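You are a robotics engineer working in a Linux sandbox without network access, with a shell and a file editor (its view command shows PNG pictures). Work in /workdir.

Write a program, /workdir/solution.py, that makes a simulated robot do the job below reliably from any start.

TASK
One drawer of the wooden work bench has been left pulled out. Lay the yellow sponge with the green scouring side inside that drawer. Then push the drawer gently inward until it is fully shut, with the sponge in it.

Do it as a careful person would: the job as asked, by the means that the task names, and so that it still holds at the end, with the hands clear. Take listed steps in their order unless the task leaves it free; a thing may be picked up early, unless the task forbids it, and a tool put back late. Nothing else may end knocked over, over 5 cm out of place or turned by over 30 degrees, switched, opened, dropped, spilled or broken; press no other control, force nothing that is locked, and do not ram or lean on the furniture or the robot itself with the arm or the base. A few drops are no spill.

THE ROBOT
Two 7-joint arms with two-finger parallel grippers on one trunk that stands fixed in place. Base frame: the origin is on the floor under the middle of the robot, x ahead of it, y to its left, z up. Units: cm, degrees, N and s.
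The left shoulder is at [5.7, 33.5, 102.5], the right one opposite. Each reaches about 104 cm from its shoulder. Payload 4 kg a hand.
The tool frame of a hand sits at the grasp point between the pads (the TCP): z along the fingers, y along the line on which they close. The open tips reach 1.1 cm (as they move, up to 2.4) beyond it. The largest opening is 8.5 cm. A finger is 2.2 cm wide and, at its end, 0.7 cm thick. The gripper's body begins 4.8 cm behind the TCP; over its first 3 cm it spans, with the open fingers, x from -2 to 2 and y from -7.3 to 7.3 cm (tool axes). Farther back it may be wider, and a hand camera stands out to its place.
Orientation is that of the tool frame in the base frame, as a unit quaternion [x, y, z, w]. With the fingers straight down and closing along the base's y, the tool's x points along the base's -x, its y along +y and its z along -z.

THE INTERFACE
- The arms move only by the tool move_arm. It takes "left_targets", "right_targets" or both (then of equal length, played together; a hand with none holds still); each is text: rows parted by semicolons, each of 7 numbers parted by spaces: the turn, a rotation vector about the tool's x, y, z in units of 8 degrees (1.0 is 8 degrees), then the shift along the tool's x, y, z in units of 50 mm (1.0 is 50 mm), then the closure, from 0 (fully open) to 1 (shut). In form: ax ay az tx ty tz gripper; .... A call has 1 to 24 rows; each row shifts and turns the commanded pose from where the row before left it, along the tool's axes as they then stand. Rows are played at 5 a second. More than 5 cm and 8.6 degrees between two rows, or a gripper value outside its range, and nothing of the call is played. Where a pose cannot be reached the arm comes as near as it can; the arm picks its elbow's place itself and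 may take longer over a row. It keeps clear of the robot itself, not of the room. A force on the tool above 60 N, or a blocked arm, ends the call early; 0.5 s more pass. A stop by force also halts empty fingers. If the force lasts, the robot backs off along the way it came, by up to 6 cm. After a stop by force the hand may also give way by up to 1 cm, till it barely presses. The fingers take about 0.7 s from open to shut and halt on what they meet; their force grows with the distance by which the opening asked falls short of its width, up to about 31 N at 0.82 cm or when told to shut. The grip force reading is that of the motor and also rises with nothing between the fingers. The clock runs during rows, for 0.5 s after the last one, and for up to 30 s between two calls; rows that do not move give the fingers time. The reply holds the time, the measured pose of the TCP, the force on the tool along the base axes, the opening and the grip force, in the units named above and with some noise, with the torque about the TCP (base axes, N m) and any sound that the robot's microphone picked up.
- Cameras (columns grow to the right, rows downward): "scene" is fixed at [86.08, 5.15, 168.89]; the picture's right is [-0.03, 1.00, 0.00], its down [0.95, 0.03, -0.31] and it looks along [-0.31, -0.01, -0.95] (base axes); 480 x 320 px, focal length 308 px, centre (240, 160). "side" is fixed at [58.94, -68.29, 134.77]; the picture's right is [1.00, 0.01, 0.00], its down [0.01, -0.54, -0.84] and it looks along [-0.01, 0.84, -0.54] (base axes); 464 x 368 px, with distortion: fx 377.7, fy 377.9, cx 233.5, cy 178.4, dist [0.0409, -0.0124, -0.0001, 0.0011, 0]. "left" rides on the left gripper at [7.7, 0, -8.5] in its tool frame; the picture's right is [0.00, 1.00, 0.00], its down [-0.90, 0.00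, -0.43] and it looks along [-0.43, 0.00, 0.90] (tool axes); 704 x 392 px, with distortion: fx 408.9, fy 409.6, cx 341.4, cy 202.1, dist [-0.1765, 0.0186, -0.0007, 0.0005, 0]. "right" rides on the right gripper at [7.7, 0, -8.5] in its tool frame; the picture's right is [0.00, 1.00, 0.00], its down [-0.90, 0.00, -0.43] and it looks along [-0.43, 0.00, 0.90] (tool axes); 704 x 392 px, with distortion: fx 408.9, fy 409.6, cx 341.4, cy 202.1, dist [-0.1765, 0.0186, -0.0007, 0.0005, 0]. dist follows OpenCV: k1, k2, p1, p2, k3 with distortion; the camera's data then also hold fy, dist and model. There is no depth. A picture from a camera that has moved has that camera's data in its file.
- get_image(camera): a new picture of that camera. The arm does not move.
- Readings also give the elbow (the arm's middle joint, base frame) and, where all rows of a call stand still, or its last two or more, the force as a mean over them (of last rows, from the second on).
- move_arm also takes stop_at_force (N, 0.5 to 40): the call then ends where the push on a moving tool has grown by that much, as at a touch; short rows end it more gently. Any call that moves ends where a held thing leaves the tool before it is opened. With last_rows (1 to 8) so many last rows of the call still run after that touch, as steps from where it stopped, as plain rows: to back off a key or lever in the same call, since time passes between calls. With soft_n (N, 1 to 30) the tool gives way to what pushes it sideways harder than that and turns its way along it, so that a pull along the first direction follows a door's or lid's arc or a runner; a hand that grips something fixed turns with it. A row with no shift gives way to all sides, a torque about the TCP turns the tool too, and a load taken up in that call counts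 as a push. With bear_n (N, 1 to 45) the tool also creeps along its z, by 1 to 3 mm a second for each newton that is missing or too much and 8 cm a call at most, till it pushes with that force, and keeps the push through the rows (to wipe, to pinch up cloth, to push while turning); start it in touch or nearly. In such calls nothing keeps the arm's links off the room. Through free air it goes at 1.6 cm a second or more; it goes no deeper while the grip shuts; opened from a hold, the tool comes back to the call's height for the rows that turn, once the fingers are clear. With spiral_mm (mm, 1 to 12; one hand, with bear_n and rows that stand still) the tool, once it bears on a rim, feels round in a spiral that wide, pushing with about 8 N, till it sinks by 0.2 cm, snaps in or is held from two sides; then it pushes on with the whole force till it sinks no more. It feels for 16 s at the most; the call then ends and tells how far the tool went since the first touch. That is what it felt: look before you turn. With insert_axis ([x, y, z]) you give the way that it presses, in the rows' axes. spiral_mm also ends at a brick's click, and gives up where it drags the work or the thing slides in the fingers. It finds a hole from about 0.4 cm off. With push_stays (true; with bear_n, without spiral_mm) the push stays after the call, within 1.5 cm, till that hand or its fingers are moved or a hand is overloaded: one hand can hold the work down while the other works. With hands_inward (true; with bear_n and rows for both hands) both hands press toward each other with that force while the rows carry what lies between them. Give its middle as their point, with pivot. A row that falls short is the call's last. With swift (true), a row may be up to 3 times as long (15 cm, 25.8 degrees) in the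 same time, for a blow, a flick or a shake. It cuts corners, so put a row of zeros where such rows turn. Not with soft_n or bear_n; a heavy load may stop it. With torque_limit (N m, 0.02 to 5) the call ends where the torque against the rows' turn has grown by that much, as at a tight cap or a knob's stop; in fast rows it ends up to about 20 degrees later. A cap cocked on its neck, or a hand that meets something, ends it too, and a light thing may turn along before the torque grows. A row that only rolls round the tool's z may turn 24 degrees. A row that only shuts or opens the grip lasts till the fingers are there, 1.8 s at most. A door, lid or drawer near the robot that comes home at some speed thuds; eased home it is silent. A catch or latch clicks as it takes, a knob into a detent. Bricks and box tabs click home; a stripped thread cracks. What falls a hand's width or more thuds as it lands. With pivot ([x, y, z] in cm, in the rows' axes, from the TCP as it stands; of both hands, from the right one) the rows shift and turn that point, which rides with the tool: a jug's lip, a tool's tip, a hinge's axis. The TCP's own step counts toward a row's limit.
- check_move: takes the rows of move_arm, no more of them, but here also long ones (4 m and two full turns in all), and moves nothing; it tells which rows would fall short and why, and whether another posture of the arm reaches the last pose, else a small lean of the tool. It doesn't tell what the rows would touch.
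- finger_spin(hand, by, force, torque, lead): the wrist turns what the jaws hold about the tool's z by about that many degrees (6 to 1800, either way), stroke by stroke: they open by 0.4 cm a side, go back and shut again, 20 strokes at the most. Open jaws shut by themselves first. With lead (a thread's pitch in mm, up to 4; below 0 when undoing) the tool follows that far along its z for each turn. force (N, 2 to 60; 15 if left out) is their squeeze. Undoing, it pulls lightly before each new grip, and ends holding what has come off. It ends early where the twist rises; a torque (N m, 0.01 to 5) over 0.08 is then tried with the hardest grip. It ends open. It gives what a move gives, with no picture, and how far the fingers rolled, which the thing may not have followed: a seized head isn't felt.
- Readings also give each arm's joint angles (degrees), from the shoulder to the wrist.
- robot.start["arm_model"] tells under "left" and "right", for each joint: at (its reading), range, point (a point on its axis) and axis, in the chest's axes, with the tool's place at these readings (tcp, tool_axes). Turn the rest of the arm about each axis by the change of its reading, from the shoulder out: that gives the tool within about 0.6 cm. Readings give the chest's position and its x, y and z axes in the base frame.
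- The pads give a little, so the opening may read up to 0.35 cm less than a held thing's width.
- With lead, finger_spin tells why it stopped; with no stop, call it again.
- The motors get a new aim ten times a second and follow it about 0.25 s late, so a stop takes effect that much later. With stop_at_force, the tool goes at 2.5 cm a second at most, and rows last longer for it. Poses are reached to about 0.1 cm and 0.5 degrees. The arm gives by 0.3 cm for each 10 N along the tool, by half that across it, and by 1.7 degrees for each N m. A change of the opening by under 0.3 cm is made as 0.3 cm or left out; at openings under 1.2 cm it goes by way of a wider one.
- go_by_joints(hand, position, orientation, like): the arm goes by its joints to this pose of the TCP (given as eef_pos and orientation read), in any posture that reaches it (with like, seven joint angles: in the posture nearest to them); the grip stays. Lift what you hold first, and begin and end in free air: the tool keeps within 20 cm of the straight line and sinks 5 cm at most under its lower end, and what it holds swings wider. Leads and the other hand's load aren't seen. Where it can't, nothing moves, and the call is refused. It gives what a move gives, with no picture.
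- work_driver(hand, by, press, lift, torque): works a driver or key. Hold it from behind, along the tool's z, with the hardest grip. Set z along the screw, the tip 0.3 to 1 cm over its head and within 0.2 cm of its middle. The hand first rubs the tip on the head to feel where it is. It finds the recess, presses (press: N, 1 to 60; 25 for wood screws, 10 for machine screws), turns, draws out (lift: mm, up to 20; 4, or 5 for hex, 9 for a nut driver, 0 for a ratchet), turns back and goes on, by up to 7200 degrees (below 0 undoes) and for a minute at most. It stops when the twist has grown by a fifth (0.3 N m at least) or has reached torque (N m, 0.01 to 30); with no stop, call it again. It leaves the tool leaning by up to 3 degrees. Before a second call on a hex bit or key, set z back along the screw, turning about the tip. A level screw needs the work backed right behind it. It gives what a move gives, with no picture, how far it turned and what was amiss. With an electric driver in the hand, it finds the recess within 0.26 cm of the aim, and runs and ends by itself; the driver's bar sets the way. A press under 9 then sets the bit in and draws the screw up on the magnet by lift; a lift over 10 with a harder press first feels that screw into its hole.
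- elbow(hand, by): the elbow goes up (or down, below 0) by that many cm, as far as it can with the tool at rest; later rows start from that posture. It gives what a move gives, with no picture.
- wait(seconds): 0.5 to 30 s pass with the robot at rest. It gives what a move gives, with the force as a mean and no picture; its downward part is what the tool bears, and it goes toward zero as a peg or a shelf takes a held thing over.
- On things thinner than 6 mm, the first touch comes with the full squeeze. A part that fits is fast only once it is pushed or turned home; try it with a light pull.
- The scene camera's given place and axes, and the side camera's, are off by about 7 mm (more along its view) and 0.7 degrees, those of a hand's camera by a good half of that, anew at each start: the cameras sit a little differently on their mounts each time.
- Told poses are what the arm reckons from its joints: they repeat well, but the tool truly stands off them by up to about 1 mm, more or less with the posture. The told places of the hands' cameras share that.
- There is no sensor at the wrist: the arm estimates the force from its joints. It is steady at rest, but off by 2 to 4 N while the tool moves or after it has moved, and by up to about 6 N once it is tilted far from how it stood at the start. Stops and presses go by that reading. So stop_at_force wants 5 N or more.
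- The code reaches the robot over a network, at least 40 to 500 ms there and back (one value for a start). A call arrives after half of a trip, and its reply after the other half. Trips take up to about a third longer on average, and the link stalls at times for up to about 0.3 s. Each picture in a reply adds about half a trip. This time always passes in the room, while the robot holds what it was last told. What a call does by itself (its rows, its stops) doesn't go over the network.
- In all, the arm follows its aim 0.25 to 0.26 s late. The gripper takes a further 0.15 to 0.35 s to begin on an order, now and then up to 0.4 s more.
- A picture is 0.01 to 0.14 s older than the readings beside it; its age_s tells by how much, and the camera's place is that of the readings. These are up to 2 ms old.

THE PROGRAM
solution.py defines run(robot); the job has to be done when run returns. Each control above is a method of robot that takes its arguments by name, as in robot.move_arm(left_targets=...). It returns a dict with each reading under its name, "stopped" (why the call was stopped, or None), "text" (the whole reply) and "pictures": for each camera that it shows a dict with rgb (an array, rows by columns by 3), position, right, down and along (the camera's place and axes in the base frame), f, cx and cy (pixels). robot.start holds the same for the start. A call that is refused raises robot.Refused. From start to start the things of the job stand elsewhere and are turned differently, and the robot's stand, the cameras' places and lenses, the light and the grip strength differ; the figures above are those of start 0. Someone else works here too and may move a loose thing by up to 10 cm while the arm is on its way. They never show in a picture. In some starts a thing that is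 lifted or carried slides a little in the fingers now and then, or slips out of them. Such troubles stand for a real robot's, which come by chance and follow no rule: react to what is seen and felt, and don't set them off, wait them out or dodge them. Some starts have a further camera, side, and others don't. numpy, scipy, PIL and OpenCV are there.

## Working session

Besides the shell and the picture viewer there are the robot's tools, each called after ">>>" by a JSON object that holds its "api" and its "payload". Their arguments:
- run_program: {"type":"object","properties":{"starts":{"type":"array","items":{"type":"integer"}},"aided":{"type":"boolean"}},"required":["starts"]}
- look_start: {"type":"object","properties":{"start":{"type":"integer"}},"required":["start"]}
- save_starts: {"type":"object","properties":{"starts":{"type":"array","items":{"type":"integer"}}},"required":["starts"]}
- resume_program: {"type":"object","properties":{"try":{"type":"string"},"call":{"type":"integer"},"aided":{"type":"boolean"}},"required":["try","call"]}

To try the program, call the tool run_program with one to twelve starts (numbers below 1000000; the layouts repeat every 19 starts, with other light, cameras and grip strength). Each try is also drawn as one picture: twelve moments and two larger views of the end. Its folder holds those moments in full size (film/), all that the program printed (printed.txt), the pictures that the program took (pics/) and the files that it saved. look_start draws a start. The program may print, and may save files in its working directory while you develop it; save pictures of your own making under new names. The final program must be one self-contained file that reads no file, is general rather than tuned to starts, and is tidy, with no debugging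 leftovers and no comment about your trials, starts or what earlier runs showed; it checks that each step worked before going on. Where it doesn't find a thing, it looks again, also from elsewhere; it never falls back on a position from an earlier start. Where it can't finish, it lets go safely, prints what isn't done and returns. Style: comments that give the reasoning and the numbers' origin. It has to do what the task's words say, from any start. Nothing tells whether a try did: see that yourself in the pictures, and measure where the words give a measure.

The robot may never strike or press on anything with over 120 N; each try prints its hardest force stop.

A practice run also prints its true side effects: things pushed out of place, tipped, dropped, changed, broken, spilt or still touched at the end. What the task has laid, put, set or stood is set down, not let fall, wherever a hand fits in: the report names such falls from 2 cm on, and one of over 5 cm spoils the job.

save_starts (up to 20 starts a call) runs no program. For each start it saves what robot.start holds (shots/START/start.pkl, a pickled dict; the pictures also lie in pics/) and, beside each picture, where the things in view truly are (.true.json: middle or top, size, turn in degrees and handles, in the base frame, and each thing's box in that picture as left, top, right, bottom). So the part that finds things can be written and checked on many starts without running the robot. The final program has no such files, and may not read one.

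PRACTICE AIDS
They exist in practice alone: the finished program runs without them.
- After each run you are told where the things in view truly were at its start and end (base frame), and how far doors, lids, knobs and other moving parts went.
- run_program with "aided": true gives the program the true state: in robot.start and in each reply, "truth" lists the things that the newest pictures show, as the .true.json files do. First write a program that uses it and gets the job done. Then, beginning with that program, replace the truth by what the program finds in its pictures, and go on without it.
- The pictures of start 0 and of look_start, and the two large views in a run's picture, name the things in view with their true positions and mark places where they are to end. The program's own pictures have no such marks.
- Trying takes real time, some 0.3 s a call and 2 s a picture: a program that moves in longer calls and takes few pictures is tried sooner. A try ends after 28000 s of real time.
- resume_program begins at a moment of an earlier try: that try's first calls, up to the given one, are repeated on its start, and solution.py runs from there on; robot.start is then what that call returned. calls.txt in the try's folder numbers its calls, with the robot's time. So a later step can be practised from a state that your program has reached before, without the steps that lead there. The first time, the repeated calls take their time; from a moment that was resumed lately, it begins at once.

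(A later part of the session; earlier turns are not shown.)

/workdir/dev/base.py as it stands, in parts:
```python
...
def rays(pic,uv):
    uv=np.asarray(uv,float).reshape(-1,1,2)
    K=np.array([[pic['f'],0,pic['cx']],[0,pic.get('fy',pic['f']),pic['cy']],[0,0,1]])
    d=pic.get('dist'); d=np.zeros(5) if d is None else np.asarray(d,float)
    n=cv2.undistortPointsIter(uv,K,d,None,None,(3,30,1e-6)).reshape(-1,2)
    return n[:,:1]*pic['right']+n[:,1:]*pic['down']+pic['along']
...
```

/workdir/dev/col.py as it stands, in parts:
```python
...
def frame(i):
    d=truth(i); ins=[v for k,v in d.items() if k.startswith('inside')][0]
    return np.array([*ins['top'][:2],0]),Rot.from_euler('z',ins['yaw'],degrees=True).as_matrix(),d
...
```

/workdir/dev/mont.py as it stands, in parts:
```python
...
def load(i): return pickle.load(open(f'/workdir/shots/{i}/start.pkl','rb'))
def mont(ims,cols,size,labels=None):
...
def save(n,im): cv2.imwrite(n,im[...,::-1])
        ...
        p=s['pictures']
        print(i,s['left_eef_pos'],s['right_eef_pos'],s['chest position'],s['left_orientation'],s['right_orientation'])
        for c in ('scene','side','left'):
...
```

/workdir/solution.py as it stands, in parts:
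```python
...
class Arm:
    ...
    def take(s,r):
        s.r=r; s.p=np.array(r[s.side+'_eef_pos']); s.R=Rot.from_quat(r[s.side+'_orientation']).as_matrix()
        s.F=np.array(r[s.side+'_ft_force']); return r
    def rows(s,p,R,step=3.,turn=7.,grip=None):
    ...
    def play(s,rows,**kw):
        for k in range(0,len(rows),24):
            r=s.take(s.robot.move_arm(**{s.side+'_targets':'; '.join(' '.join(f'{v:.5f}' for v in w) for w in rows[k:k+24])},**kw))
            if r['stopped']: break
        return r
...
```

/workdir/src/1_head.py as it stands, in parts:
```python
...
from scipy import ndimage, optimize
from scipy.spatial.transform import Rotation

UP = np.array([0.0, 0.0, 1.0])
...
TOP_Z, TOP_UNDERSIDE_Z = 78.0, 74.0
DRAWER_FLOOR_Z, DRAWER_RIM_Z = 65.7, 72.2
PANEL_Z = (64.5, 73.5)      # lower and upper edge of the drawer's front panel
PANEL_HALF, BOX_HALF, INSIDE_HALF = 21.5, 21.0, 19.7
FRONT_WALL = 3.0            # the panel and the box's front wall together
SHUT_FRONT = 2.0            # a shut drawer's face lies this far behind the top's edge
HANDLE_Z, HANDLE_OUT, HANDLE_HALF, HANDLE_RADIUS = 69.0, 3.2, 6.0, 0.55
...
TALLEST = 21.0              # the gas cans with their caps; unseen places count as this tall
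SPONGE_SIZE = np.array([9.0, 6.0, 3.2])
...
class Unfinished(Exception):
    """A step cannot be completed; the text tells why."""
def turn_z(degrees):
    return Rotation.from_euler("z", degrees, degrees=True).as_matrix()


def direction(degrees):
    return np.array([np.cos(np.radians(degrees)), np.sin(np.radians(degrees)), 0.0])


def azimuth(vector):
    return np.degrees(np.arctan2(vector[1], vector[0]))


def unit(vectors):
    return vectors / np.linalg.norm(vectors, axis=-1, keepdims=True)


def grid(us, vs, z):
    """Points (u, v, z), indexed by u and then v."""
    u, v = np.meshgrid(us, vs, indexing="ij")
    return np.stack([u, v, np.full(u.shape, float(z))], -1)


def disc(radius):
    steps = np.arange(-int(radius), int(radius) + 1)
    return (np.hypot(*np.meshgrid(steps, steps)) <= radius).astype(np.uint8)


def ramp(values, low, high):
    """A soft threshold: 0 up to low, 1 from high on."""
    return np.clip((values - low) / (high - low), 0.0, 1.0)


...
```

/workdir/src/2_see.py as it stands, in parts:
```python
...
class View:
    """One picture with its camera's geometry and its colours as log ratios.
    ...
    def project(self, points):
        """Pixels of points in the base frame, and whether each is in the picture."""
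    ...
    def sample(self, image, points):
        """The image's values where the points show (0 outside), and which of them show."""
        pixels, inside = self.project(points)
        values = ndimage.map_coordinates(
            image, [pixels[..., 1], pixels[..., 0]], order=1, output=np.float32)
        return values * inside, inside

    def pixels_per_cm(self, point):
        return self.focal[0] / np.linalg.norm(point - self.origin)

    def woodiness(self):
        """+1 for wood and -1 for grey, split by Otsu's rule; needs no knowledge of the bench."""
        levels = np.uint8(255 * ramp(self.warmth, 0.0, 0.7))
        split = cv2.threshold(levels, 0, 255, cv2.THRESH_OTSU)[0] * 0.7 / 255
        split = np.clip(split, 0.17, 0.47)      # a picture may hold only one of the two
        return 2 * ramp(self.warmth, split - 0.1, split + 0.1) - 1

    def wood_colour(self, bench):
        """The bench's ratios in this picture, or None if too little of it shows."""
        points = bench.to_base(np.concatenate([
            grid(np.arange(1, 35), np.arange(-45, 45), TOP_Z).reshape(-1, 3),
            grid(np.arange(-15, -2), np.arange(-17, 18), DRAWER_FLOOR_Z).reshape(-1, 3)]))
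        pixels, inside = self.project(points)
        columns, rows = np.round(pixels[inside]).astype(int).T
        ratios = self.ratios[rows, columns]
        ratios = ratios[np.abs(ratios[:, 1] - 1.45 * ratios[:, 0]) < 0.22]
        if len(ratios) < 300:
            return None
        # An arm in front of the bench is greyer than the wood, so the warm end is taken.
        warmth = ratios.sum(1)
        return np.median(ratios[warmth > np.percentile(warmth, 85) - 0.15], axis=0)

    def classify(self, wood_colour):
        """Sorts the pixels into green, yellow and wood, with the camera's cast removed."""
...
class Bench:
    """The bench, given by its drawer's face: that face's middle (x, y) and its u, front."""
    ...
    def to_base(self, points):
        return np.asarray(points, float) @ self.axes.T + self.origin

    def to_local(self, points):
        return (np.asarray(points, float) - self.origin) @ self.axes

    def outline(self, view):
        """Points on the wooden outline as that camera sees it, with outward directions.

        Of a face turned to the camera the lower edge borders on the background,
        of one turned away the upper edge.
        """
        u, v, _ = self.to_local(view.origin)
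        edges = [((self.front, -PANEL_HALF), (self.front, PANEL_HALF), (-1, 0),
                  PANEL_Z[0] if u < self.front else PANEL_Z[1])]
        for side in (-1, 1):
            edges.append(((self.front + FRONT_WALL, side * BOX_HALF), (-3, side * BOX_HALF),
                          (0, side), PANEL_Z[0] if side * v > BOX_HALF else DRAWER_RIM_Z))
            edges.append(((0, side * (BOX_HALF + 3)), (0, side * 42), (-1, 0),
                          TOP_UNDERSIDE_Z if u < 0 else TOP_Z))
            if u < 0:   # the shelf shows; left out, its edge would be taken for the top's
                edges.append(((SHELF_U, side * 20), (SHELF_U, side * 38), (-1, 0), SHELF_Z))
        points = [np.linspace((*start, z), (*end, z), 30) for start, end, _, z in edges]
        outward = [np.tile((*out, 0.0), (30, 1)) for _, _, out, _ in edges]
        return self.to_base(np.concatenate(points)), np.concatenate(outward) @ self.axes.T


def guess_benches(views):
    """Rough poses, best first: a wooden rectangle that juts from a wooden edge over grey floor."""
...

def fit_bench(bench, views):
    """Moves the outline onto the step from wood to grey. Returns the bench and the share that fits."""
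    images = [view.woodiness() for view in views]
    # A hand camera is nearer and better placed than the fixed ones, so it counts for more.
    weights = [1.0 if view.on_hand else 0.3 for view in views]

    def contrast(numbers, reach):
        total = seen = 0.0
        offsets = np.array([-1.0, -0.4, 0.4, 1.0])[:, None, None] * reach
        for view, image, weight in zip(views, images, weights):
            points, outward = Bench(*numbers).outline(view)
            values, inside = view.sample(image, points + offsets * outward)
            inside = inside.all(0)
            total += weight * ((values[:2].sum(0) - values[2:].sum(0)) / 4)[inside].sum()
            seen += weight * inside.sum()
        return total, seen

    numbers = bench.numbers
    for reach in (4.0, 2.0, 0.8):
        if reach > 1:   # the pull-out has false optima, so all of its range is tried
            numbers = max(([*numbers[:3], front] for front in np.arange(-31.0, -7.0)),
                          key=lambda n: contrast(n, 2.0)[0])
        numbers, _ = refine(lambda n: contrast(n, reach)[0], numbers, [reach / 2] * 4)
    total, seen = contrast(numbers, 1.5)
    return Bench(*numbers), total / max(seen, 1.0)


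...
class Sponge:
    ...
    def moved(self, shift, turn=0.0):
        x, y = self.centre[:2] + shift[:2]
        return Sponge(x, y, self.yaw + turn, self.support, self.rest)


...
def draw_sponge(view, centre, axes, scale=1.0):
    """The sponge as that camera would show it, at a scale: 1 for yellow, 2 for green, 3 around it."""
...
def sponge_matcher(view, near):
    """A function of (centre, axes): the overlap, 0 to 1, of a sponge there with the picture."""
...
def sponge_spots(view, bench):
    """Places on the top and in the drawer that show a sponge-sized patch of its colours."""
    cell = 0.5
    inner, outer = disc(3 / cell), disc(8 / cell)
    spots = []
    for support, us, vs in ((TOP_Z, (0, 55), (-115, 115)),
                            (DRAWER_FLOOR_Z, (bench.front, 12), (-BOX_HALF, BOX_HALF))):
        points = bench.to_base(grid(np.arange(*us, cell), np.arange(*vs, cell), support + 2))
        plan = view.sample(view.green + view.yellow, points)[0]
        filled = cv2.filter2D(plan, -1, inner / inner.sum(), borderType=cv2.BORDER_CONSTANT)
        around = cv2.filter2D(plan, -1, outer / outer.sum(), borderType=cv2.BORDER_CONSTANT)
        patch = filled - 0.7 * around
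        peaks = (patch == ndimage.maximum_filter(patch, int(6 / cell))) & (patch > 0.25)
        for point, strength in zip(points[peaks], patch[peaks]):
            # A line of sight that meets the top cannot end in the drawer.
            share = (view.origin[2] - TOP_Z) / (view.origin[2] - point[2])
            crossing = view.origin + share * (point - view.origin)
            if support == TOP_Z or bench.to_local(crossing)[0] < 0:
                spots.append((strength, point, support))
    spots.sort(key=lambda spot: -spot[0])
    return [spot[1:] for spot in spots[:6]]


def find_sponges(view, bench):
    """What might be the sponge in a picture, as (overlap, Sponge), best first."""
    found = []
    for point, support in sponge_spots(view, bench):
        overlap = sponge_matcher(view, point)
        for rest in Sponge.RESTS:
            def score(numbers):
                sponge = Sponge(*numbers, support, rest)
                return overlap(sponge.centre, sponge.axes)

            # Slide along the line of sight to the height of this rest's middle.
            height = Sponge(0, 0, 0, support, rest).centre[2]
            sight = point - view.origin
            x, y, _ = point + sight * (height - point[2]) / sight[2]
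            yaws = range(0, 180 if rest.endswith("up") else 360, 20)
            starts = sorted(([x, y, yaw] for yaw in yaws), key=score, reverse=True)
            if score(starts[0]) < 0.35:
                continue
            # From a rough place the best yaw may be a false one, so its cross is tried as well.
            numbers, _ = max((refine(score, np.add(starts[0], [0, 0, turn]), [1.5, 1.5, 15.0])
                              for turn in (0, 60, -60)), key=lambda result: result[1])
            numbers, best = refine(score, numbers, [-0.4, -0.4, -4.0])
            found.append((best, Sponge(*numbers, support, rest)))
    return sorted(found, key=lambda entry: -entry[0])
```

```bash
cd /workdir; cat > dev/t_vis.py <<'E'
import sys,time,re; sys.path.insert(0,'/workdir/dev')
from col import *
exec(open('/workdir/src/1_head.py').read()+open('/workdir/src/2_see.py').read())
ims=[]
for i in map(int,sys.argv[1:]):
    o,B,d=frame(i); s=load(i)
    b=Bench(*(o+B@[-17,0,0])[:2],np.degrees(np.arctan2(B[1,0],B[0,0])),-23)
    for c in('scene','side','left','right'):
        p=s['pictures'][c]; v=View(c,p); w=v.wood_colour(b); v.classify(v.WOOD if w is None else w)
        im=p['rgb'].copy(); uv,ok=v.project(b.outline(v)[0])
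        for q in uv[ok]: cv2.circle(im,tuple(np.round(q).astype(int)),1,(255,0,255),-1)
        m=np.zeros_like(im); m[v.wood>0]=(130,90,50); m=np.clip(m+v.green[...,None]*[0,255,0]+v.yellow[...,None]*[255,255,0],0,255).astype('u1')
        m[...,2]=np.where(v.woodiness()>0,m[...,2],160)
        ims+= [im,m]
save('/workdir/dev/a.png',mont(ims,8,(245,180)))
E
python3 dev/t_vis.py 15 38 40 64 27 9
```

```text
(no output)
```

View /workdir/dev/a.png

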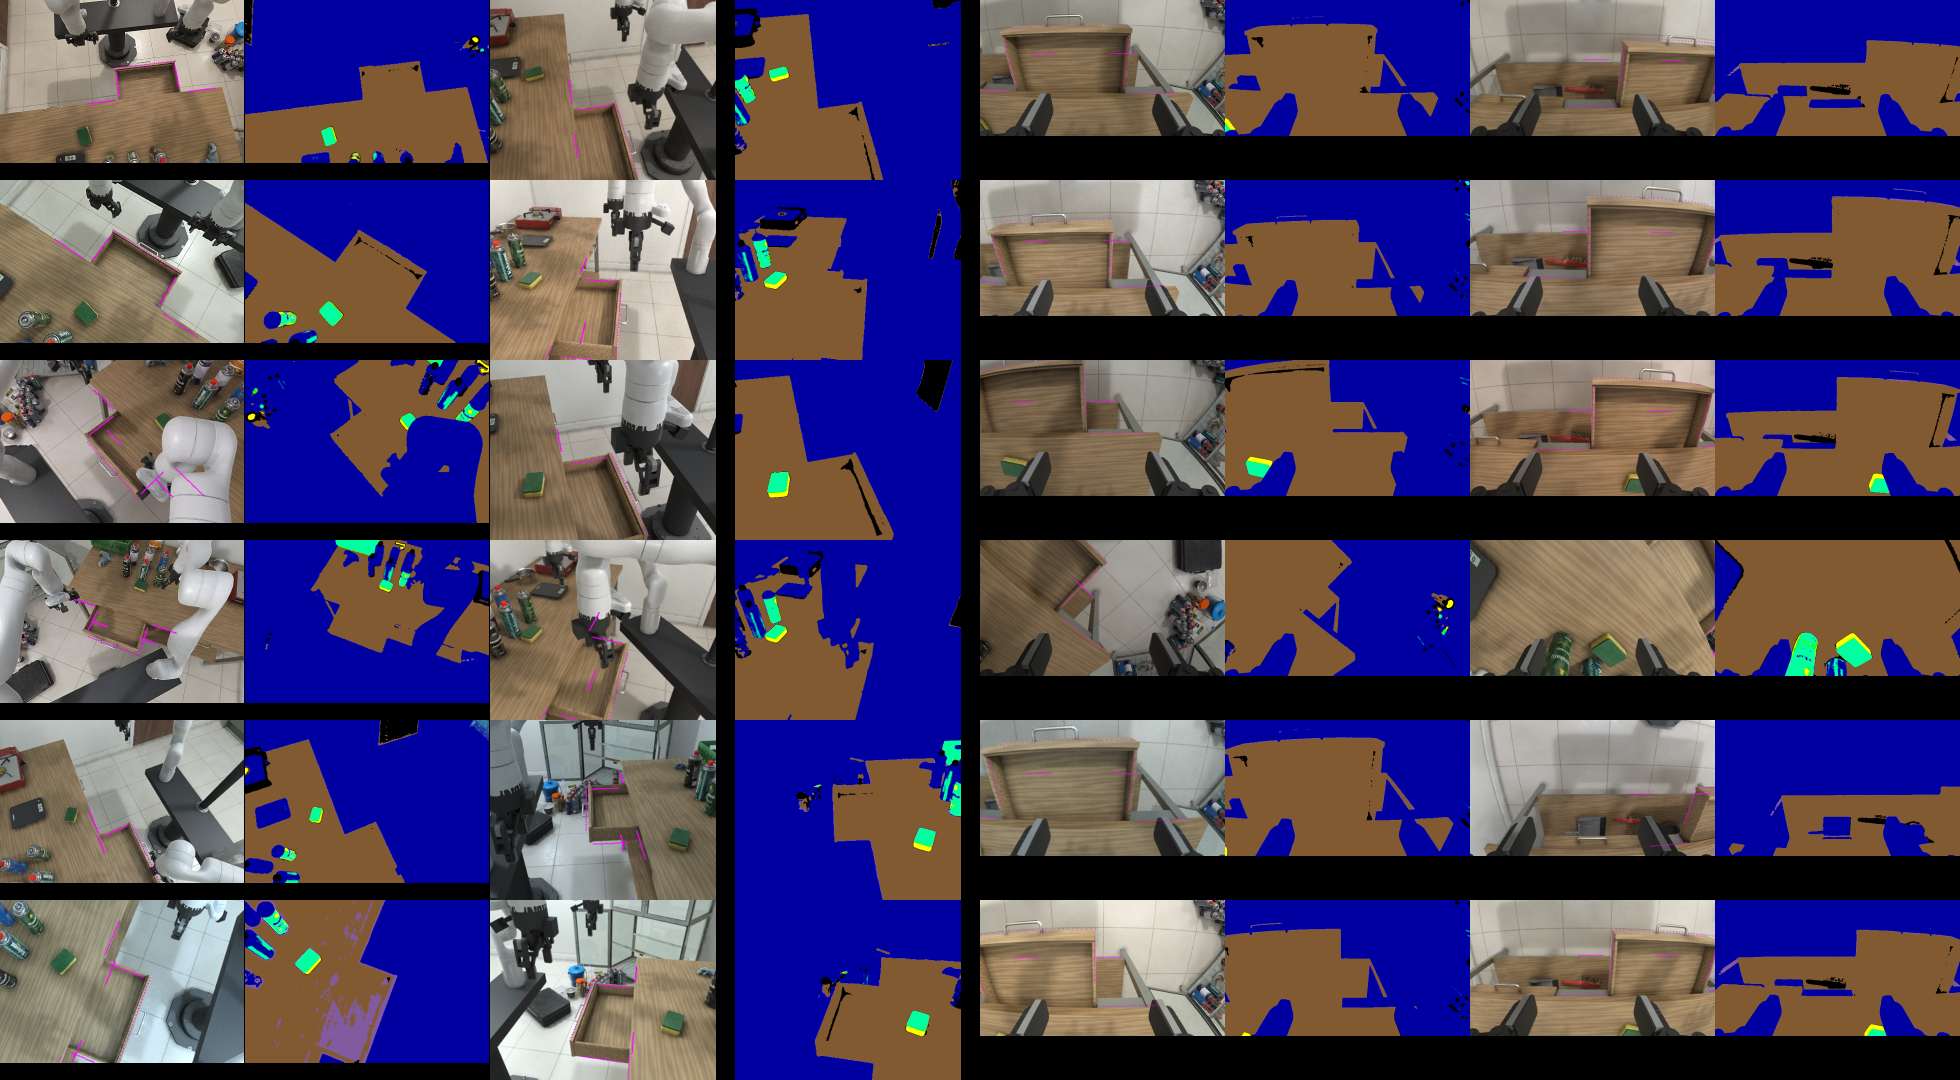

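```bash
cd /workdir; python3 - <<'E'
p='src/2_see.py'; s=open(p).read()
s=s.replace('''        levels = np.uint8(255 * ramp(self.warmth, 0.0, 0.7))
        split = cv2.threshold(levels, 0, 255, cv2.THRESH_OTSU)[0] * 0.7 / 255
        split = np.clip(split, 0.17, 0.47)      # a picture may hold only one of the two
        return 2 * ramp(self.warmth, split - 0.1, split + 0.1) - 1
''','''        levels = np.uint8(255 * ramp(self.warmth, -0.2, 0.8))
        level = cv2.threshold(levels, 0, 255, cv2.THRESH_OTSU)[0]
        split = level / 255 - 0.2
        if levels[levels >= level].mean() - levels[levels <= level].mean() < 0.2 * 255:
            split = 0.3         # only one of the two shows: halfway between their typical values
        return 2 * ramp(self.warmth, split - 0.15, split + 0.15) - 1
''')
s=s.replace('''            edges.append(((self.front + FRONT_WALL, side * BOX_HALF), (-3, side * BOX_HALF),
                          (0, side), PANEL_Z[0] if side * v > BOX_HALF else DRAWER_RIM_Z))
''','''            edges.append(((self.front + 2, side * BOX_HALF), (self.front + 10, side * BOX_HALF),
                          (0, side), PANEL_Z[0] if side * v > BOX_HALF else DRAWER_RIM_Z))
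''')
open(p,'w').write(s)
E
python3 dev/t_see.py; python3 dev/t_see.py 3 7 9 15 38 64 45 47 | cut -c1-70
python3 - <<'E'
import sys; sys.path.insert(0,'/workdir/dev')
from mont import *; from base import *
def tri(obs):
    A=np.zeros((3,3)); b=np.zeros(3)
    for p,uv in obs:
        r=rays(p,uv)[0]; r/=np.linalg.norm(r); M=np.eye(3)-np.outer(r,r); A+=M; b+=M@p['position']
    return np.linalg.solve(A,b).round(1)
print(tri([(load(0)['pictures']['scene'],(355,53)),(load(0)['pictures']['side'],(112,146))]))
E
```

```text
 12 g [ 0. -1.  0.  0.] fit [0.4 0.6 1.  0.2] 0.54 2.0s | scene 0.92 green  d1.2 y-0 | side 0.54 on its d4.3 y5 F0.66 3.2s
 40 g [0. 1. 0. 0.] fit [ 0.3 -0.1 -0.   0.2] 0.58 2.1s | scene 0.60 green  d2.8 y-86 F0.59 | side 0.93 green  d1.0 y-0 2.8s
  3 g [ 0. -1.  0.  0.] fit [ 0.  -0.2 -0.6 -0.4] 0.50 1.9s | scene 0.
  7 g [-0.  1. -3.  0.] fit [ 0.2  0.8  0.  -0.1] 0.58 1.6s | scene 0.
  9 g [-1. -1.  0.  6.] fit [ 0.1  0.2 -0.4 -0.6] 0.58 1.7s | scene 0.
 15 g [-1.  0.  0.  0.] fit [-0.4 -0.8  0.7 -0.8] 0.46 1.4s | scene 0.
 38 g [-1.  1.  0.  0.] fit [ 0.6 -0.6  0.2 -0.2] 0.48 2.0s | scene 0.
 64 g [1. 1. 0. 0.] fit [ 0.2 -0.   1.6 -0.3] 0.55 1.5s | scene 0.89 g
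 45 g [ 1. -1.  6. -6.] fit [ 0.7  0.9 -0.6  0.1] 0.46 1.4s | scene 0.
 47 g [ 0. -0. -3.  6.] fit [ 0.1  0.2  0.5 -0.5] 0.57 1.6s | scene 0.
[16.1 43.7 75.6]
```

```bash
cd /workdir; python3 - <<'E'
p='src/2_see.py'; s=open(p).read()
s=s.replace('''        ratios = self.ratios[rows, columns]
        ratios = ratios[np.abs(ratios[:, 1] - 1.45 * ratios[:, 0]) < 0.22]
        if len(ratios) < 300:
            return None
        # An arm in front of the bench is greyer than the wood, so the warm end is taken.
        warmth = ratios.sum(1)
        return np.median(ratios[warmth > np.percentile(warmth, 85) - 0.15], axis=0)
''','''        # An arm in front of the bench is grey, and the median ignores what stands on it.
        ratios = self.ratios[rows, columns][self.woodiness()[rows, columns] > 0]
        return np.median(ratios, axis=0) if len(ratios) > 300 else None
''')
open(p,'w').write(s)
E
python3 dev/t_see.py; python3 dev/t_vis.py 12
```

```text
 12 g [ 0. -1.  0.  0.] fit [0.4 0.6 1.  0.2] 0.54 1.8s | scene 0.92 green  d1.2 y-0 | side 0.54 on its d4.3 y5 F0.66 2.9s
 40 g [0. 1. 0. 0.] fit [ 0.3 -0.1 -0.   0.2] 0.58 2.1s | scene 0.60 green  d2.8 y-86 F0.59 | side 0.93 green  d0.9 y-1 2.8s
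```

```bash
cd /workdir; cat > dev/dbg.py <<'E'
import sys,time,re; sys.path.insert(0,'/workdir/dev')
from col import *
exec(open('/workdir/src/1_head.py').read()+open('/workdir/src/2_see.py').read())
s=load(12); b=Bench(41.4,16.6,1,-22.8); v=View('side',s['pictures']['side']); v.classify(v.wood_colour(b)); print(v.wood_colour(b))
print([(b.to_local(p).round(1),z) for p,z in sponge_spots(v,b)])
for sc,sp in find_sponges(v,b): print(round(sc,2),sp.centre.round(1),round(sp.yaw),sp.rest)
E
python3 dev/dbg.py
```

```text
[0.14387189 0.27139097]
[(array([ 32., -23.,  80.]), 78.0), (array([  6. , -33.5,  80. ]), 78.0), (array([ 52. , -37.5,  80. ]), 78.0)]
0.67 [108.6 -13.4  82.5] 140 on its end
0.64 [98.4 -6.4 82.5] 148 on its end
0.59 [100.6  -7.9  79.6] 144 green up
0.54 [ 66.2 -11.5  82.5] 142 on its end
0.54 [114.3 -17.   81. ] 236 on its edge
0.51 [ 69.5 -14.   81. ] 221 on its edge
0.48 [114.9 -17.6  79.6] 142 green up
```

```bash
cd /workdir; python3 - <<'E'
p='src/2_see.py'; s=open(p).read()
s=s.replace("((TOP_Z, (0, 55), (-115, 115)),","((TOP_Z, (-6, 55), (-115, 115)),")
s=s.replace('''            if support == TOP_Z or bench.to_local(crossing)[0] < 0:
''','''            if (bench.to_local(crossing)[0] > 0) == (support == TOP_Z):
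''')
s=s.replace("# A line of sight that meets the top cannot end in the drawer.","# The line of sight either meets the top or passes its edge into the drawer.")
s=s.replace("if score(starts[0]) < 0.35:","if score(starts[0]) < 0.3:")
s+='''# ---------------------------------------------------------------------------- obstacles

class Heights:
    """For every place, the height from which on it is known to be free.

    A line of sight that ends on bare wood crosses only air, and things stand on
    their feet, so all above such a point is free as well. The sponge is left out;
    it is the one that close_view shows.
    """

    CELL = 0.5
    US, VS = np.arange(-45.0, 60.0, CELL), np.arange(-120.0, 120.0, CELL)

    def __init__(self, bench, views, sponge=None, close_view=None):
        self.bench = bench
        self.widened = {}
        cells = grid(self.US, self.VS, TOP_Z)
        u, v = cells[..., 0], np.abs(cells[..., 1])
        self.z = np.where(u > -5, PANEL_Z[1], 0.0)      # handles stand out under the edge
        self.z[(u > bench.front - 4) & (v < PANEL_HALF)] = PANEL_Z[1]
        self.z[(u > bench.front + 2) & (v < PANEL_HALF)] = DRAWER_RIM_Z
        self.z[(u > bench.front + FRONT_WALL) & (v < INSIDE_HALF)] = DRAWER_FLOOR_Z
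        self.z[u >= 0] = TOP_Z
        # The very edge cannot be told from the floor behind it, and nothing could stand there.
        top = u >= 3.5
        self.z[top] += self.carve(bench.to_base(cells[top]), views, sponge, close_view)

    def carve(self, points, views, sponge, close_view):
        """How high above the top each of its points may be covered."""
        covered = np.full(len(points), TALLEST)
        behind_sponge = np.zeros(len(points), bool)
        for view in views:
            scale = view.pixels_per_cm(self.bench.to_base([15, 0, TOP_Z]))
            if view.on_hand:
                scale = view.focal[0] * -view.axes[2, 2] / (view.origin[2] - TOP_Z)
            outline = np.zeros_like(view.wood)
            if view is close_view:
                outline = draw_sponge(view, sponge.centre, sponge.axes) % 3
                outline = cv2.dilate(np.uint8(outline > 0), disc(0.6 * scale))
                behind_sponge = view.sample(outline, points)[0] > 0.5
            # Specks of either kind go; the rest shrinks by what the camera's place may be off.
            bare = cv2.morphologyEx(view.wood, cv2.MORPH_OPEN, disc(0.3 * scale)) | outline
            bare = cv2.morphologyEx(bare, cv2.MORPH_CLOSE, disc(0.6 * scale))
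            doubt = (0.4 if view.on_hand else 3.0) * scale
            bare = np.uint8(cv2.distanceTransform(bare, cv2.DIST_L2, 3) > doubt)
            for height in (0.0, 1.5, 3.0, 4.5, 7.0, 10.0, 14.0, 18.0):
                open_cells = np.flatnonzero(covered > height)
                image = bare if height > SPONGE_SIZE[2] else bare & (1 - outline)
                seen = view.sample(image, points[open_cells] + height * UP)[0] > 0.5
                covered[open_cells[seen]] = height
        if sponge is not None:
            under = np.abs((points - sponge.centre) @ turn_z(sponge.yaw))[:, :2]
            covered[(under < sponge.extent[:2] / 2 + 0.5).all(1)] = 0.0
            covered[behind_sponge & (covered < 5)] = 0.0
        return covered

    def gap(self, points, margin):
        """How far points stand above the highest thing within margin of them."""
        if margin not in self.widened:
            self.widened[margin] = cv2.dilate(self.z, disc(margin / self.CELL))
        local = self.bench.to_local(points)
        rows, columns = (
            np.clip((local[..., k] - axis[0]) / self.CELL + 0.5, 0, len(axis) - 1).astype(int)
            for k, axis in enumerate((self.US, self.VS)))
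        return local[..., 2] - self.widened[margin][rows, columns]


'''
open(p,'w').write(s)
E
cat > src/3_arm.py <<'E'
# ------------------------------------------------------------------------ poses and arms

FULL_OPENING = 8.5
FINGER_HALF = 1.1           # half of a finger's width
CAMERA_PLACE = np.array([7.7, 0.0, -8.5])           # the hand camera, in tool axes
CAMERA_ALONG = np.array([-0.43, 0.0, 0.90])
SAFE_Z = TOP_Z + TALLEST + 4.0                      # a TCP this high passes over everything


def make_pose(position, axes):
    """Poses are 4 x 4 matrices; arrays of them are paths or sets of options."""
    position = np.asarray(position, float)
    poses = np.zeros(np.broadcast_shapes(position.shape[:-1], axes.shape[:-2]) + (4, 4))
    poses[..., :3, :3], poses[..., :3, 3], poses[..., 3, 3] = axes, position, 1.0
    return poses


def hand_axes(heading, pitch=0.0, roll=0.0):
    """Fingers down, the camera trailing the heading; pitch swings the tips along the heading."""
    angles = np.stack(np.broadcast_arrays(heading, roll, 180.0 - np.asarray(pitch)), -1)
    return Rotation.from_euler("ZXY", angles, degrees=True).as_matrix()


def shifted(poses, shift):
    return make_pose(poses[..., :3, 3] + shift, poses[..., :3, :3])


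def backed_off(poses, distance):
    return shifted(poses, -distance * poses[..., :3, 2])


def carried_along(poses, start, shifts, turns):
    """The poses turned about the upright through the point start, then shifted."""
    turn = Rotation.from_rotvec(np.multiply.outer(turns, UP), degrees=True).as_matrix()
    return make_pose(start + shifts - turn @ start, turn) @ poses


def riding_points(poses, points):
    """Points given in tool axes, in the base frame for each pose."""
    return points @ np.swapaxes(poses[..., :3, :3], -1, -2) + poses[..., None, :3, 3]


def options(*choices):
    """Every combination of the choices, as one array for each of them."""
    return np.array(list(itertools.product(*choices)), float).T


def line(start, end, long_way=False):
    """A straight path. Lean and spin change separately, so the wrist goes straight as well."""
    leans, spins = [], []
    for pose in (start, end):
        normal = np.cross(-UP, pose[:3, 2])
        sine = np.linalg.norm(normal)
        leans.append(normal / max(sine, 1e-9) * np.arctan2(sine, -pose[2, 2]))
        spins.append(azimuth(Rotation.from_rotvec(-leans[-1]).apply(-pose[:3, 0])))
    spin = (spins[1] - spins[0] + 180) % 360 - 180
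    if long_way:
        spin -= np.copysign(360, spin)
    count = max(np.linalg.norm(end[:3, 3] - start[:3, 3]), abs(spin) / 4,
                np.degrees(np.linalg.norm(leans[1] - leans[0])) / 3)
    share = np.linspace(0, 1, int(count) + 2)
    axes = Rotation.from_rotvec(np.linspace(*leans, len(share))).as_matrix()
    return make_pose(np.linspace(start[:3, 3], end[:3, 3], len(share)),
                     axes @ hand_axes(spins[0] + share * spin))


def tip_reach(opening):
    """How far the tips reach past the TCP; they swing on 5.7 cm links, from 1.0 to 2.4 cm."""
    return np.sqrt(5.7 ** 2 - (opening / 2 - 0.5) ** 2) - 3.28


def edge_points(low, high):
    """Points at most 1.5 cm apart on the edges of a box."""
    spans = [np.linspace(a, b, int(abs(b - a) / 1.5) + 2) for a, b in zip(low, high)]
    points = options(*spans).T
    return points[((points == low) | (points == high)).sum(1) >= 2]


def hand_shape(opening):
    """Points on the fingertips and on the rest of the hand, as the side camera shows them."""
    inner, tip = opening / 2, tip_reach(opening)
    tips = edge_points((-FINGER_HALF, inner, tip - 2.0), (FINGER_HALF, inner + 1.0, tip))
    parts = [edge_points((-1.5, inner, tip - 4.3), (1.5, inner + 1.5, tip - 3.5)),
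             edge_points((-2.0, 0.0, -7.0), (2.0, inner + 3.2, tip - 4.3)),     # finger links
             edge_points((-2.0, 0.0, -10.4), (2.0, 7.4, -5.0)),                 # knuckles
             edge_points((-5.6, 0.0, -13.0), (-3.0, 2.0, -8.0)),                # connector
             edge_points((6.4, 0.0, -12.0), (9.0, 1.5, -7.9)),                  # camera
             edge_points((9.0, 0.0, -12.0), (10.2, 1.5, -10.0)),
             edge_points((3.5, 0.0, -18.0), (8.4, 4.6, -13.5))]                 # wrist module
    angle, back = options(np.radians(np.arange(0, 181, 30)), np.arange(8.5, 34.0, 3.0))
    radius = np.where(back < 22, 3.9, 4.7)
    parts.append(np.stack([radius * np.cos(angle), radius * np.sin(angle), -back], -1))
    return [np.concatenate([half, half * [1, -1, 1]]) for half in (tips, np.concatenate(parts))]


def hand_is_clear(poses, heights, margin, opening=FULL_OPENING, with_tips=True):
    """Whether the hand keeps margin from things sideways, and 1 cm upward but for its tips."""
    tips, body = hand_shape(opening)
    clear = heights.gap(riding_points(poses, body), margin).min(-1) > 1.0
    if with_tips:
        clear &= heights.gap(riding_points(poses, tips), margin).min(-1) > 0.2
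    return clear


class Arm:
    """One arm: its latest readings, a model of its reach, and its moves."""

    def __init__(self, robot, side):
        self.robot, self.side = robot, side
        self.outward = 1.0 if side == "left" else -1.0
        model = robot.start["arm_model"][side]
        shoulder, elbow, wrist = (np.array(model["point"][k]) for k in (1, 3, 5))
        self.shoulder = (np.array(robot.start["chest position"])
                         + shoulder @ np.array(robot.start["chest axes"]))
        self.upper, self.fore = np.linalg.norm(elbow - shoulder), np.linalg.norm(wrist - elbow)
        self.hand = np.linalg.norm(model["tcp"] - wrist)
        self.reach = self.upper + self.fore - 2.0       # leaves room for corrections
        self.opening = FULL_OPENING
        self.read(robot.start)

    def read(self, reply):
        self.pose = make_pose(reply[self.side + "_eef_pos"],
                              Rotation.from_quat(reply[self.side + "_orientation"]).as_matrix())
        self.force = np.array(reply[self.side + "_ft_force"])
        self.stopped = reply["stopped"]

    @property
    def position(self):
        return self.pose[:3, 3]

    def wrist_offset(self, poses):
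        return poses[..., :3, 3] - self.hand * poses[..., :3, 2] - self.shoulder

    def posture(self, poses):
        """The wrist's distance from the shoulder and the angles of joints 6 and 7.

        Left to itself the arm holds its elbow 30 degrees outward of straight up.
        Joint 7 has its gap, from 175 to -175, where the camera faces the forearm.
        """
        offset = self.wrist_offset(poses)
        distance = np.linalg.norm(offset, axis=-1)
        along = unit(offset)
        sideways = unit(np.cross(UP, along))
        out = (np.cos(np.radians(30)) * np.cross(along, sideways)
               + np.sin(np.radians(30)) * self.outward * sideways)
        ahead = (self.upper ** 2 - self.fore ** 2 + distance ** 2) / (2 * distance)
        aside = np.sqrt(np.maximum(self.upper ** 2 - ahead ** 2, 0.0))
        forearm = unit(offset - ahead[..., None] * along - aside[..., None] * out)
        x, y, z = np.moveaxis(np.einsum("...ij,...i->...j", poses[..., :3, :3], forearm), -1, 0)
        return (distance, np.degrees(np.arccos(np.clip(z, -1, 1))),
                np.degrees(np.arctan2(-self.outward * y, x)))

    def strain(self, poses):
        """0 for an easy pose, more toward the joints' ends, infinite when too close to them."""
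        distance, bend, spin = self.posture(poses)
        cost = (ramp(distance, self.reach - 4, self.reach) + ramp(np.abs(spin), 135, 165)
                + ramp(bend, 35, 15))
        possible = ((distance > 28) & (distance < self.reach + 0.1) & (np.abs(spin) < 165)
                    & (bend > 15) & (bend < 110))
        return np.where(possible, cost, np.inf)

    def eased(self, poses):
        """The poses, leaned away from the shoulder just as far as the reach asks."""
        for _ in range(4):
            offset = self.wrist_offset(poses)
            excess = np.maximum(np.linalg.norm(offset, axis=-1) - self.reach, 0.0)
            lean = unit(np.cross(poses[..., :3, 2], offset)) * (excess / self.hand)[..., None]
            poses = make_pose(poses[..., :3, 3],
                              Rotation.from_rotvec(lean).as_matrix() @ poses[..., :3, :3])
        return poses

    def raised(self, pose):
        """The pose at a safe height, drawn toward the shoulder as far as the reach asks."""
        pose = shifted(pose, max(SAFE_Z - pose[2, 3], 0.0) * UP)
        offset = self.wrist_offset(pose)
        level = offset * [1, 1, 0]
        excess = np.linalg.norm(level) - np.sqrt((self.reach - 2) ** 2 - offset[2] ** 2)
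        return shifted(pose, -max(excess, 0.0) * unit(level))

    def rows(self, path, step, most=None):
        """Rows for move_arm from the present pose along a path, step cm or 6 degrees each."""
        path = np.concatenate([[self.pose], path])
        turns = Rotation.from_matrix(path[:, :3, :3])
        lengths = np.maximum(np.linalg.norm(np.diff(path[:, :3, 3], axis=0), axis=1) / step,
                             np.degrees((turns[:-1].inv() * turns[1:]).magnitude()) / 6.0)
        times = np.concatenate([[0.0], np.cumsum(lengths + 1e-6)])
        count = int(np.ceil(times[-1]))
        at = np.linspace(0.0, times[-1], min(count, most or count) + 1)
        places = np.stack([np.interp(at, times, path[:, k, 3]) for k in range(3)], -1)
        turns = Slerp(times, turns)(at)
        return np.column_stack([(turns[:-1].inv() * turns[1:]).as_rotvec(degrees=True) / 8.0,
                                turns[:-1].inv().apply(np.diff(places, axis=0)) / 5.0])

    def targets(self, rows):
        closure = 1.0 - self.opening / FULL_OPENING
        text = "; ".join(" ".join(f"{value:.5f}" for value in (*row, closure)) for row in rows)
        return {self.side + "_targets": text}

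    def can_follow(self, path):
        """Asks the robot, which also knows its own trunk and its other arm."""
        reply = self.robot.check_move(**self.targets(self.rows(path, 3.0, most=24)))
        return "fall short" not in reply["text"]

    def play(self, rows, **guard):
        for first in range(0, len(rows), 24):
            self.read(self.robot.move_arm(**self.targets(rows[first:first + 24]), **guard))
            if self.stopped:
                break

    def follow(self, path, speed=14.0, **guard):
        """Moves along a path at speed cm/s (5 rows a second). Tells whether it got to the end."""
        self.play(self.rows(path, speed / 5), **guard)
        miss = np.linalg.inv(self.pose) @ path[-1]
        return (not self.stopped and np.linalg.norm(miss[:3, 3]) < 0.8
                and np.degrees(Rotation.from_matrix(miss[:3, :3]).magnitude()) < 3.0)

    def go(self, goal, speed=14.0, **guard):
        return self.follow(line(self.pose, goal), speed, **guard)

    def set_opening(self, opening):
        if opening != self.opening:
            self.opening = opening
            self.play(np.zeros((3, 6)))

    def route(self, goal, heights, onward=None):
        """A free path to the goal, directly or by way of a safe height, or None.

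        onward is what is to follow from there, and must be possible as well.
        """
        high_start, high_goal = self.raised(self.pose), self.raised(goal)
        for stops in ([], [high_goal], [high_start], [high_start, high_goal]):
            stops = [self.pose, *stops, goal]
            # Of the two ways round, the one that keeps joint 7 out of its gap.
            legs = [min((line(start, end, long_way) for long_way in (False, True)),
                        key=lambda leg: (np.abs(np.diff(self.posture(leg)[2])) > 180).any())
                    for start, end in zip(stops, stops[1:])]
            path = np.concatenate(legs)
            clear = hand_is_clear(path, heights, 2.0)
            # The hand may start and end closer to things than it should pass them.
            ends = [np.linalg.norm(path[:, :3, 3] - stop[:3, 3], axis=1) < 4.0
                    for stop in (self.pose, goal)]
            clear |= (ends[0] | ends[1]) & hand_is_clear(path, heights, 0.5, with_tips=False)
            if clear[1:].all() and self.can_follow(
                    path if onward is None else np.concatenate([path, onward])):
                return path
        return None


E
cat > src/4_plan.py <<'E'
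# ----------------------------------------------------------------------------- planning

SQUEEZED = 4.6              # opening that holds the 6 cm of foam firmly without crushing it
HOVER = 7.0                 # from here the camera shows the whole sponge between the fingers
LIFT = 3.0                  # carried this low, a sponge that slips just settles on the top
PLAN_MARGIN, LEAST_MARGIN = 2.0, 1.0        # the hand camera places things to within 1 cm


def ranked(costs, most):
    """Indices of the cheapest possible options."""
    return [k for k in np.argsort(costs)[:most] if np.isfinite(costs[k])]


def viewpoints(arm, target, heading, spread):
    """High poses, best first, whose camera aims at the target from within spread of a heading."""
    turn, pitch = options(np.linspace(-spread, spread, 9), range(0, 41, 8))
    axes = hand_axes(heading + turn, pitch)
    place, along = axes @ CAMERA_PLACE, axes @ CAMERA_ALONG
    distance = (target[2] - SAFE_Z - place[:, 2]) / along[:, 2]
    poses = make_pose(target - distance[:, None] * along - place, axes)
    return poses[ranked(arm.strain(poses) + pitch / 20 + np.abs(turn) / spread, 6)]


def grasp_options(arm, sponge, heights):
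    """Poses that take the sponge across its width, and their costs.

    Pitch keeps both pads level, so it is the cheap way to gain reach or room. Roll
    lifts one pad: at 10 degrees it still covers half of the sponge's thickness.
    """
    flip, pitch, roll, offset = options((0, 180), (0, 10, -10, 20, -20, 28, -28, 35, -35),
                                        (0, 5, -5, 10, -10), (0, 1.5, -1.5))
    axes = hand_axes(sponge.yaw + flip, pitch, roll)
    # The part of the pads that meets the foam has its middle 0.9 cm past the TCP.
    places = sponge.centre + offset[:, None] * direction(sponge.yaw) - 0.9 * axes[..., 2]
    lowest = np.minimum(*((axes @ hand_shape(opening)[0].T)[:, 2].min(-1)
                          for opening in (FULL_OPENING, SQUEEZED)))
    places[:, 2] = sponge.support + 0.45 - lowest
    poses = make_pose(places, axes)
    costs = (np.maximum(arm.strain(poses), arm.strain(backed_off(poses, HOVER)))
             + (pitch / 25) ** 2 + (roll / 7) ** 2 + np.abs(offset) / 2
             + np.abs(arm.posture(poses)[2] - arm.posture(arm.pose)[2]) / 200)
    if heights is not None:
        left = np.flatnonzero(np.isfinite(costs))
        way_in = np.stack([backed_off(poses[left], d) for d in (0.0, HOVER / 2, HOVER)])
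        costs[left[~hand_is_clear(way_in, heights, PLAN_MARGIN).all(0)]] = np.inf
        costs[left] += 0.7 * ~hand_is_clear(poses[left], heights, 2 * PLAN_MARGIN)
    return poses, costs


def carry_paths(arm, sponge, grasp, heights):
    """Yields (path, set-down pose), best first, from the lifted grasp to above the drawer's floor.

    The path keeps over the top until the drawer is under it, so a sponge that slips
    out cannot fall to the floor.
    """
    bench = heights.bench
    # The sponge lines up with the pads, so it lies level once the grasp's roll is taken out.
    heading, _, pitch = Rotation.from_matrix(grasp[:3, :3]).as_euler("ZXY", degrees=True)
    level = make_pose(grasp[:3, 3], hand_axes(heading, 180.0 - pitch))
    half = sponge.extent / 2
    corners = sponge.centre + edge_points(-half, half) @ turn_z(sponge.yaw).T
    load = (corners - level[:3, 3]) @ level[:3, :3]
    u0, v0, z0 = bench.to_local(sponge.centre)
    middle = (bench.front + FRONT_WALL) / 2
    u, v, turn = options(middle + np.array([0, 1.5, -1.5]), range(-12, 13, 3), range(-180, 181, 15))
    places = bench.to_base(np.stack([u, v, np.full(len(u), DRAWER_FLOOR_Z + half[2])], -1))
    downs = carried_along(level, sponge.centre, places - sponge.centre, turn)
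    rise = sponge.support + LIFT - DRAWER_FLOOR_Z
    costs = (np.maximum(arm.strain(downs), arm.strain(shifted(downs, rise * UP)))
             + np.abs(turn) / 90 + (v / 12) ** 2 + np.abs(u - middle) / 5)
    for margin, price in ((PLAN_MARGIN, np.inf), (3.0, 0.7)):
        fits = (hand_is_clear(downs, heights, margin)
                & (heights.gap(riding_points(downs, load), margin).min(-1) > -0.5))
        costs[~fits] += price
    for k, early in itertools.product(ranked(costs, 25), (True, False)):
        stops = [(u0, v0)]
        if sponge.support == TOP_Z:
            # Out of the things' way, along the edge, and over it well within the drawer's width.
            stops += [(min(u0, 7.0), np.clip(v[k], v0 - 0.4 * max(u0 - 7, 0), v0 + 0.4 * max(u0 - 7, 0))),
                      (min(u0, 4.0), np.clip(v0, min(v[k], -11), max(v[k], 11)))]
            stops[2] = (stops[2][0], np.clip(stops[1][1], min(v[k], -11), max(v[k], 11)))
        stops = bench.to_base([(*stop, z0 + LIFT) for stop in (*stops, (u[k], v[k]))])
        # The hand turns either from the first bend on, or only on the last stretch.
        run = np.concatenate([[0], np.cumsum(np.linalg.norm(np.diff(stops, axis=0), axis=1) + 0.1)])
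        at = np.linspace(0, run[-1], int(run[-1] + abs(turn[k]) / 4) + 2)
        shifts = np.stack([np.interp(at, run, stops[:, axis]) for axis in range(3)], -1)
        begin = run[min(1, len(run) - 2)] if early else run[-2]
        path = arm.eased(carried_along(level, sponge.centre, shifts - sponge.centre,
                                       turn[k] * ramp(at, begin, run[-1])))
        if (np.isfinite(arm.strain(path)).all()
                and hand_is_clear(path, heights, LEAST_MARGIN, SQUEEZED).all()
                and heights.gap(riding_points(path, load), 0.5).min() > 0.5):
            yield path, downs[k]


def slide_goals(arm, sponge, heights):
    """(shift, turn) of the slides worth making, best first."""
    if not sponge.flat:
        # Pulled over toward its yellow face it lands green side up; else the other way.
        return [(6.0 * sign * sponge.axes[:, 2], 0.0) for sign in (-1, 1)]
    bench = heights.bench
    homeward = azimuth(arm.shoulder - sponge.centre)
    goals = []
    for bearing, distance, turn in itertools.product(
            (homeward, homeward - 25, homeward + 25, bench.yaw + 180), (5, 8, 12, 16), (0, -25, 25)):
        shift = distance * direction(bearing)
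        goal = sponge.moved(shift, turn)
        if bench.to_local(goal.centre)[0] > 7.0:        # its corners reach 5.4 cm
            grasp_cost = min(grasp_options(arm, goal, heights)[1].min(), 10.0 - distance / 4)
            goals.append((grasp_cost + distance / 12 + abs(turn) / 50, shift, turn))
    return [goal[1:] for goal in sorted(goals, key=lambda goal: goal[0])]


def slide_paths(arm, sponge, shift, turn, heights):
    """Yields (path, opening), best first, of the fingertips drawing the sponge along.

    Foam grips wood so well that it rolls over when it is drawn by its middle. The tips
    therefore dent its top just inside the edge that trails, spread so that they steer it.
    """
    share = np.linspace(0, 1, int(np.linalg.norm(shift)) + 2)
    half = sponge.extent / 2
    foot = make_pose(sponge.centre, turn_z(sponge.yaw))
    swept = riding_points(carried_along(foot, sponge.centre, np.outer(share, shift), share * turn),
                          edge_points(-half + [0.5, 0.5, 0], half - [0.5, 0.5, 0]))
    if heights.gap(swept, 0.0).min() < -2.0:
        return
    found = []
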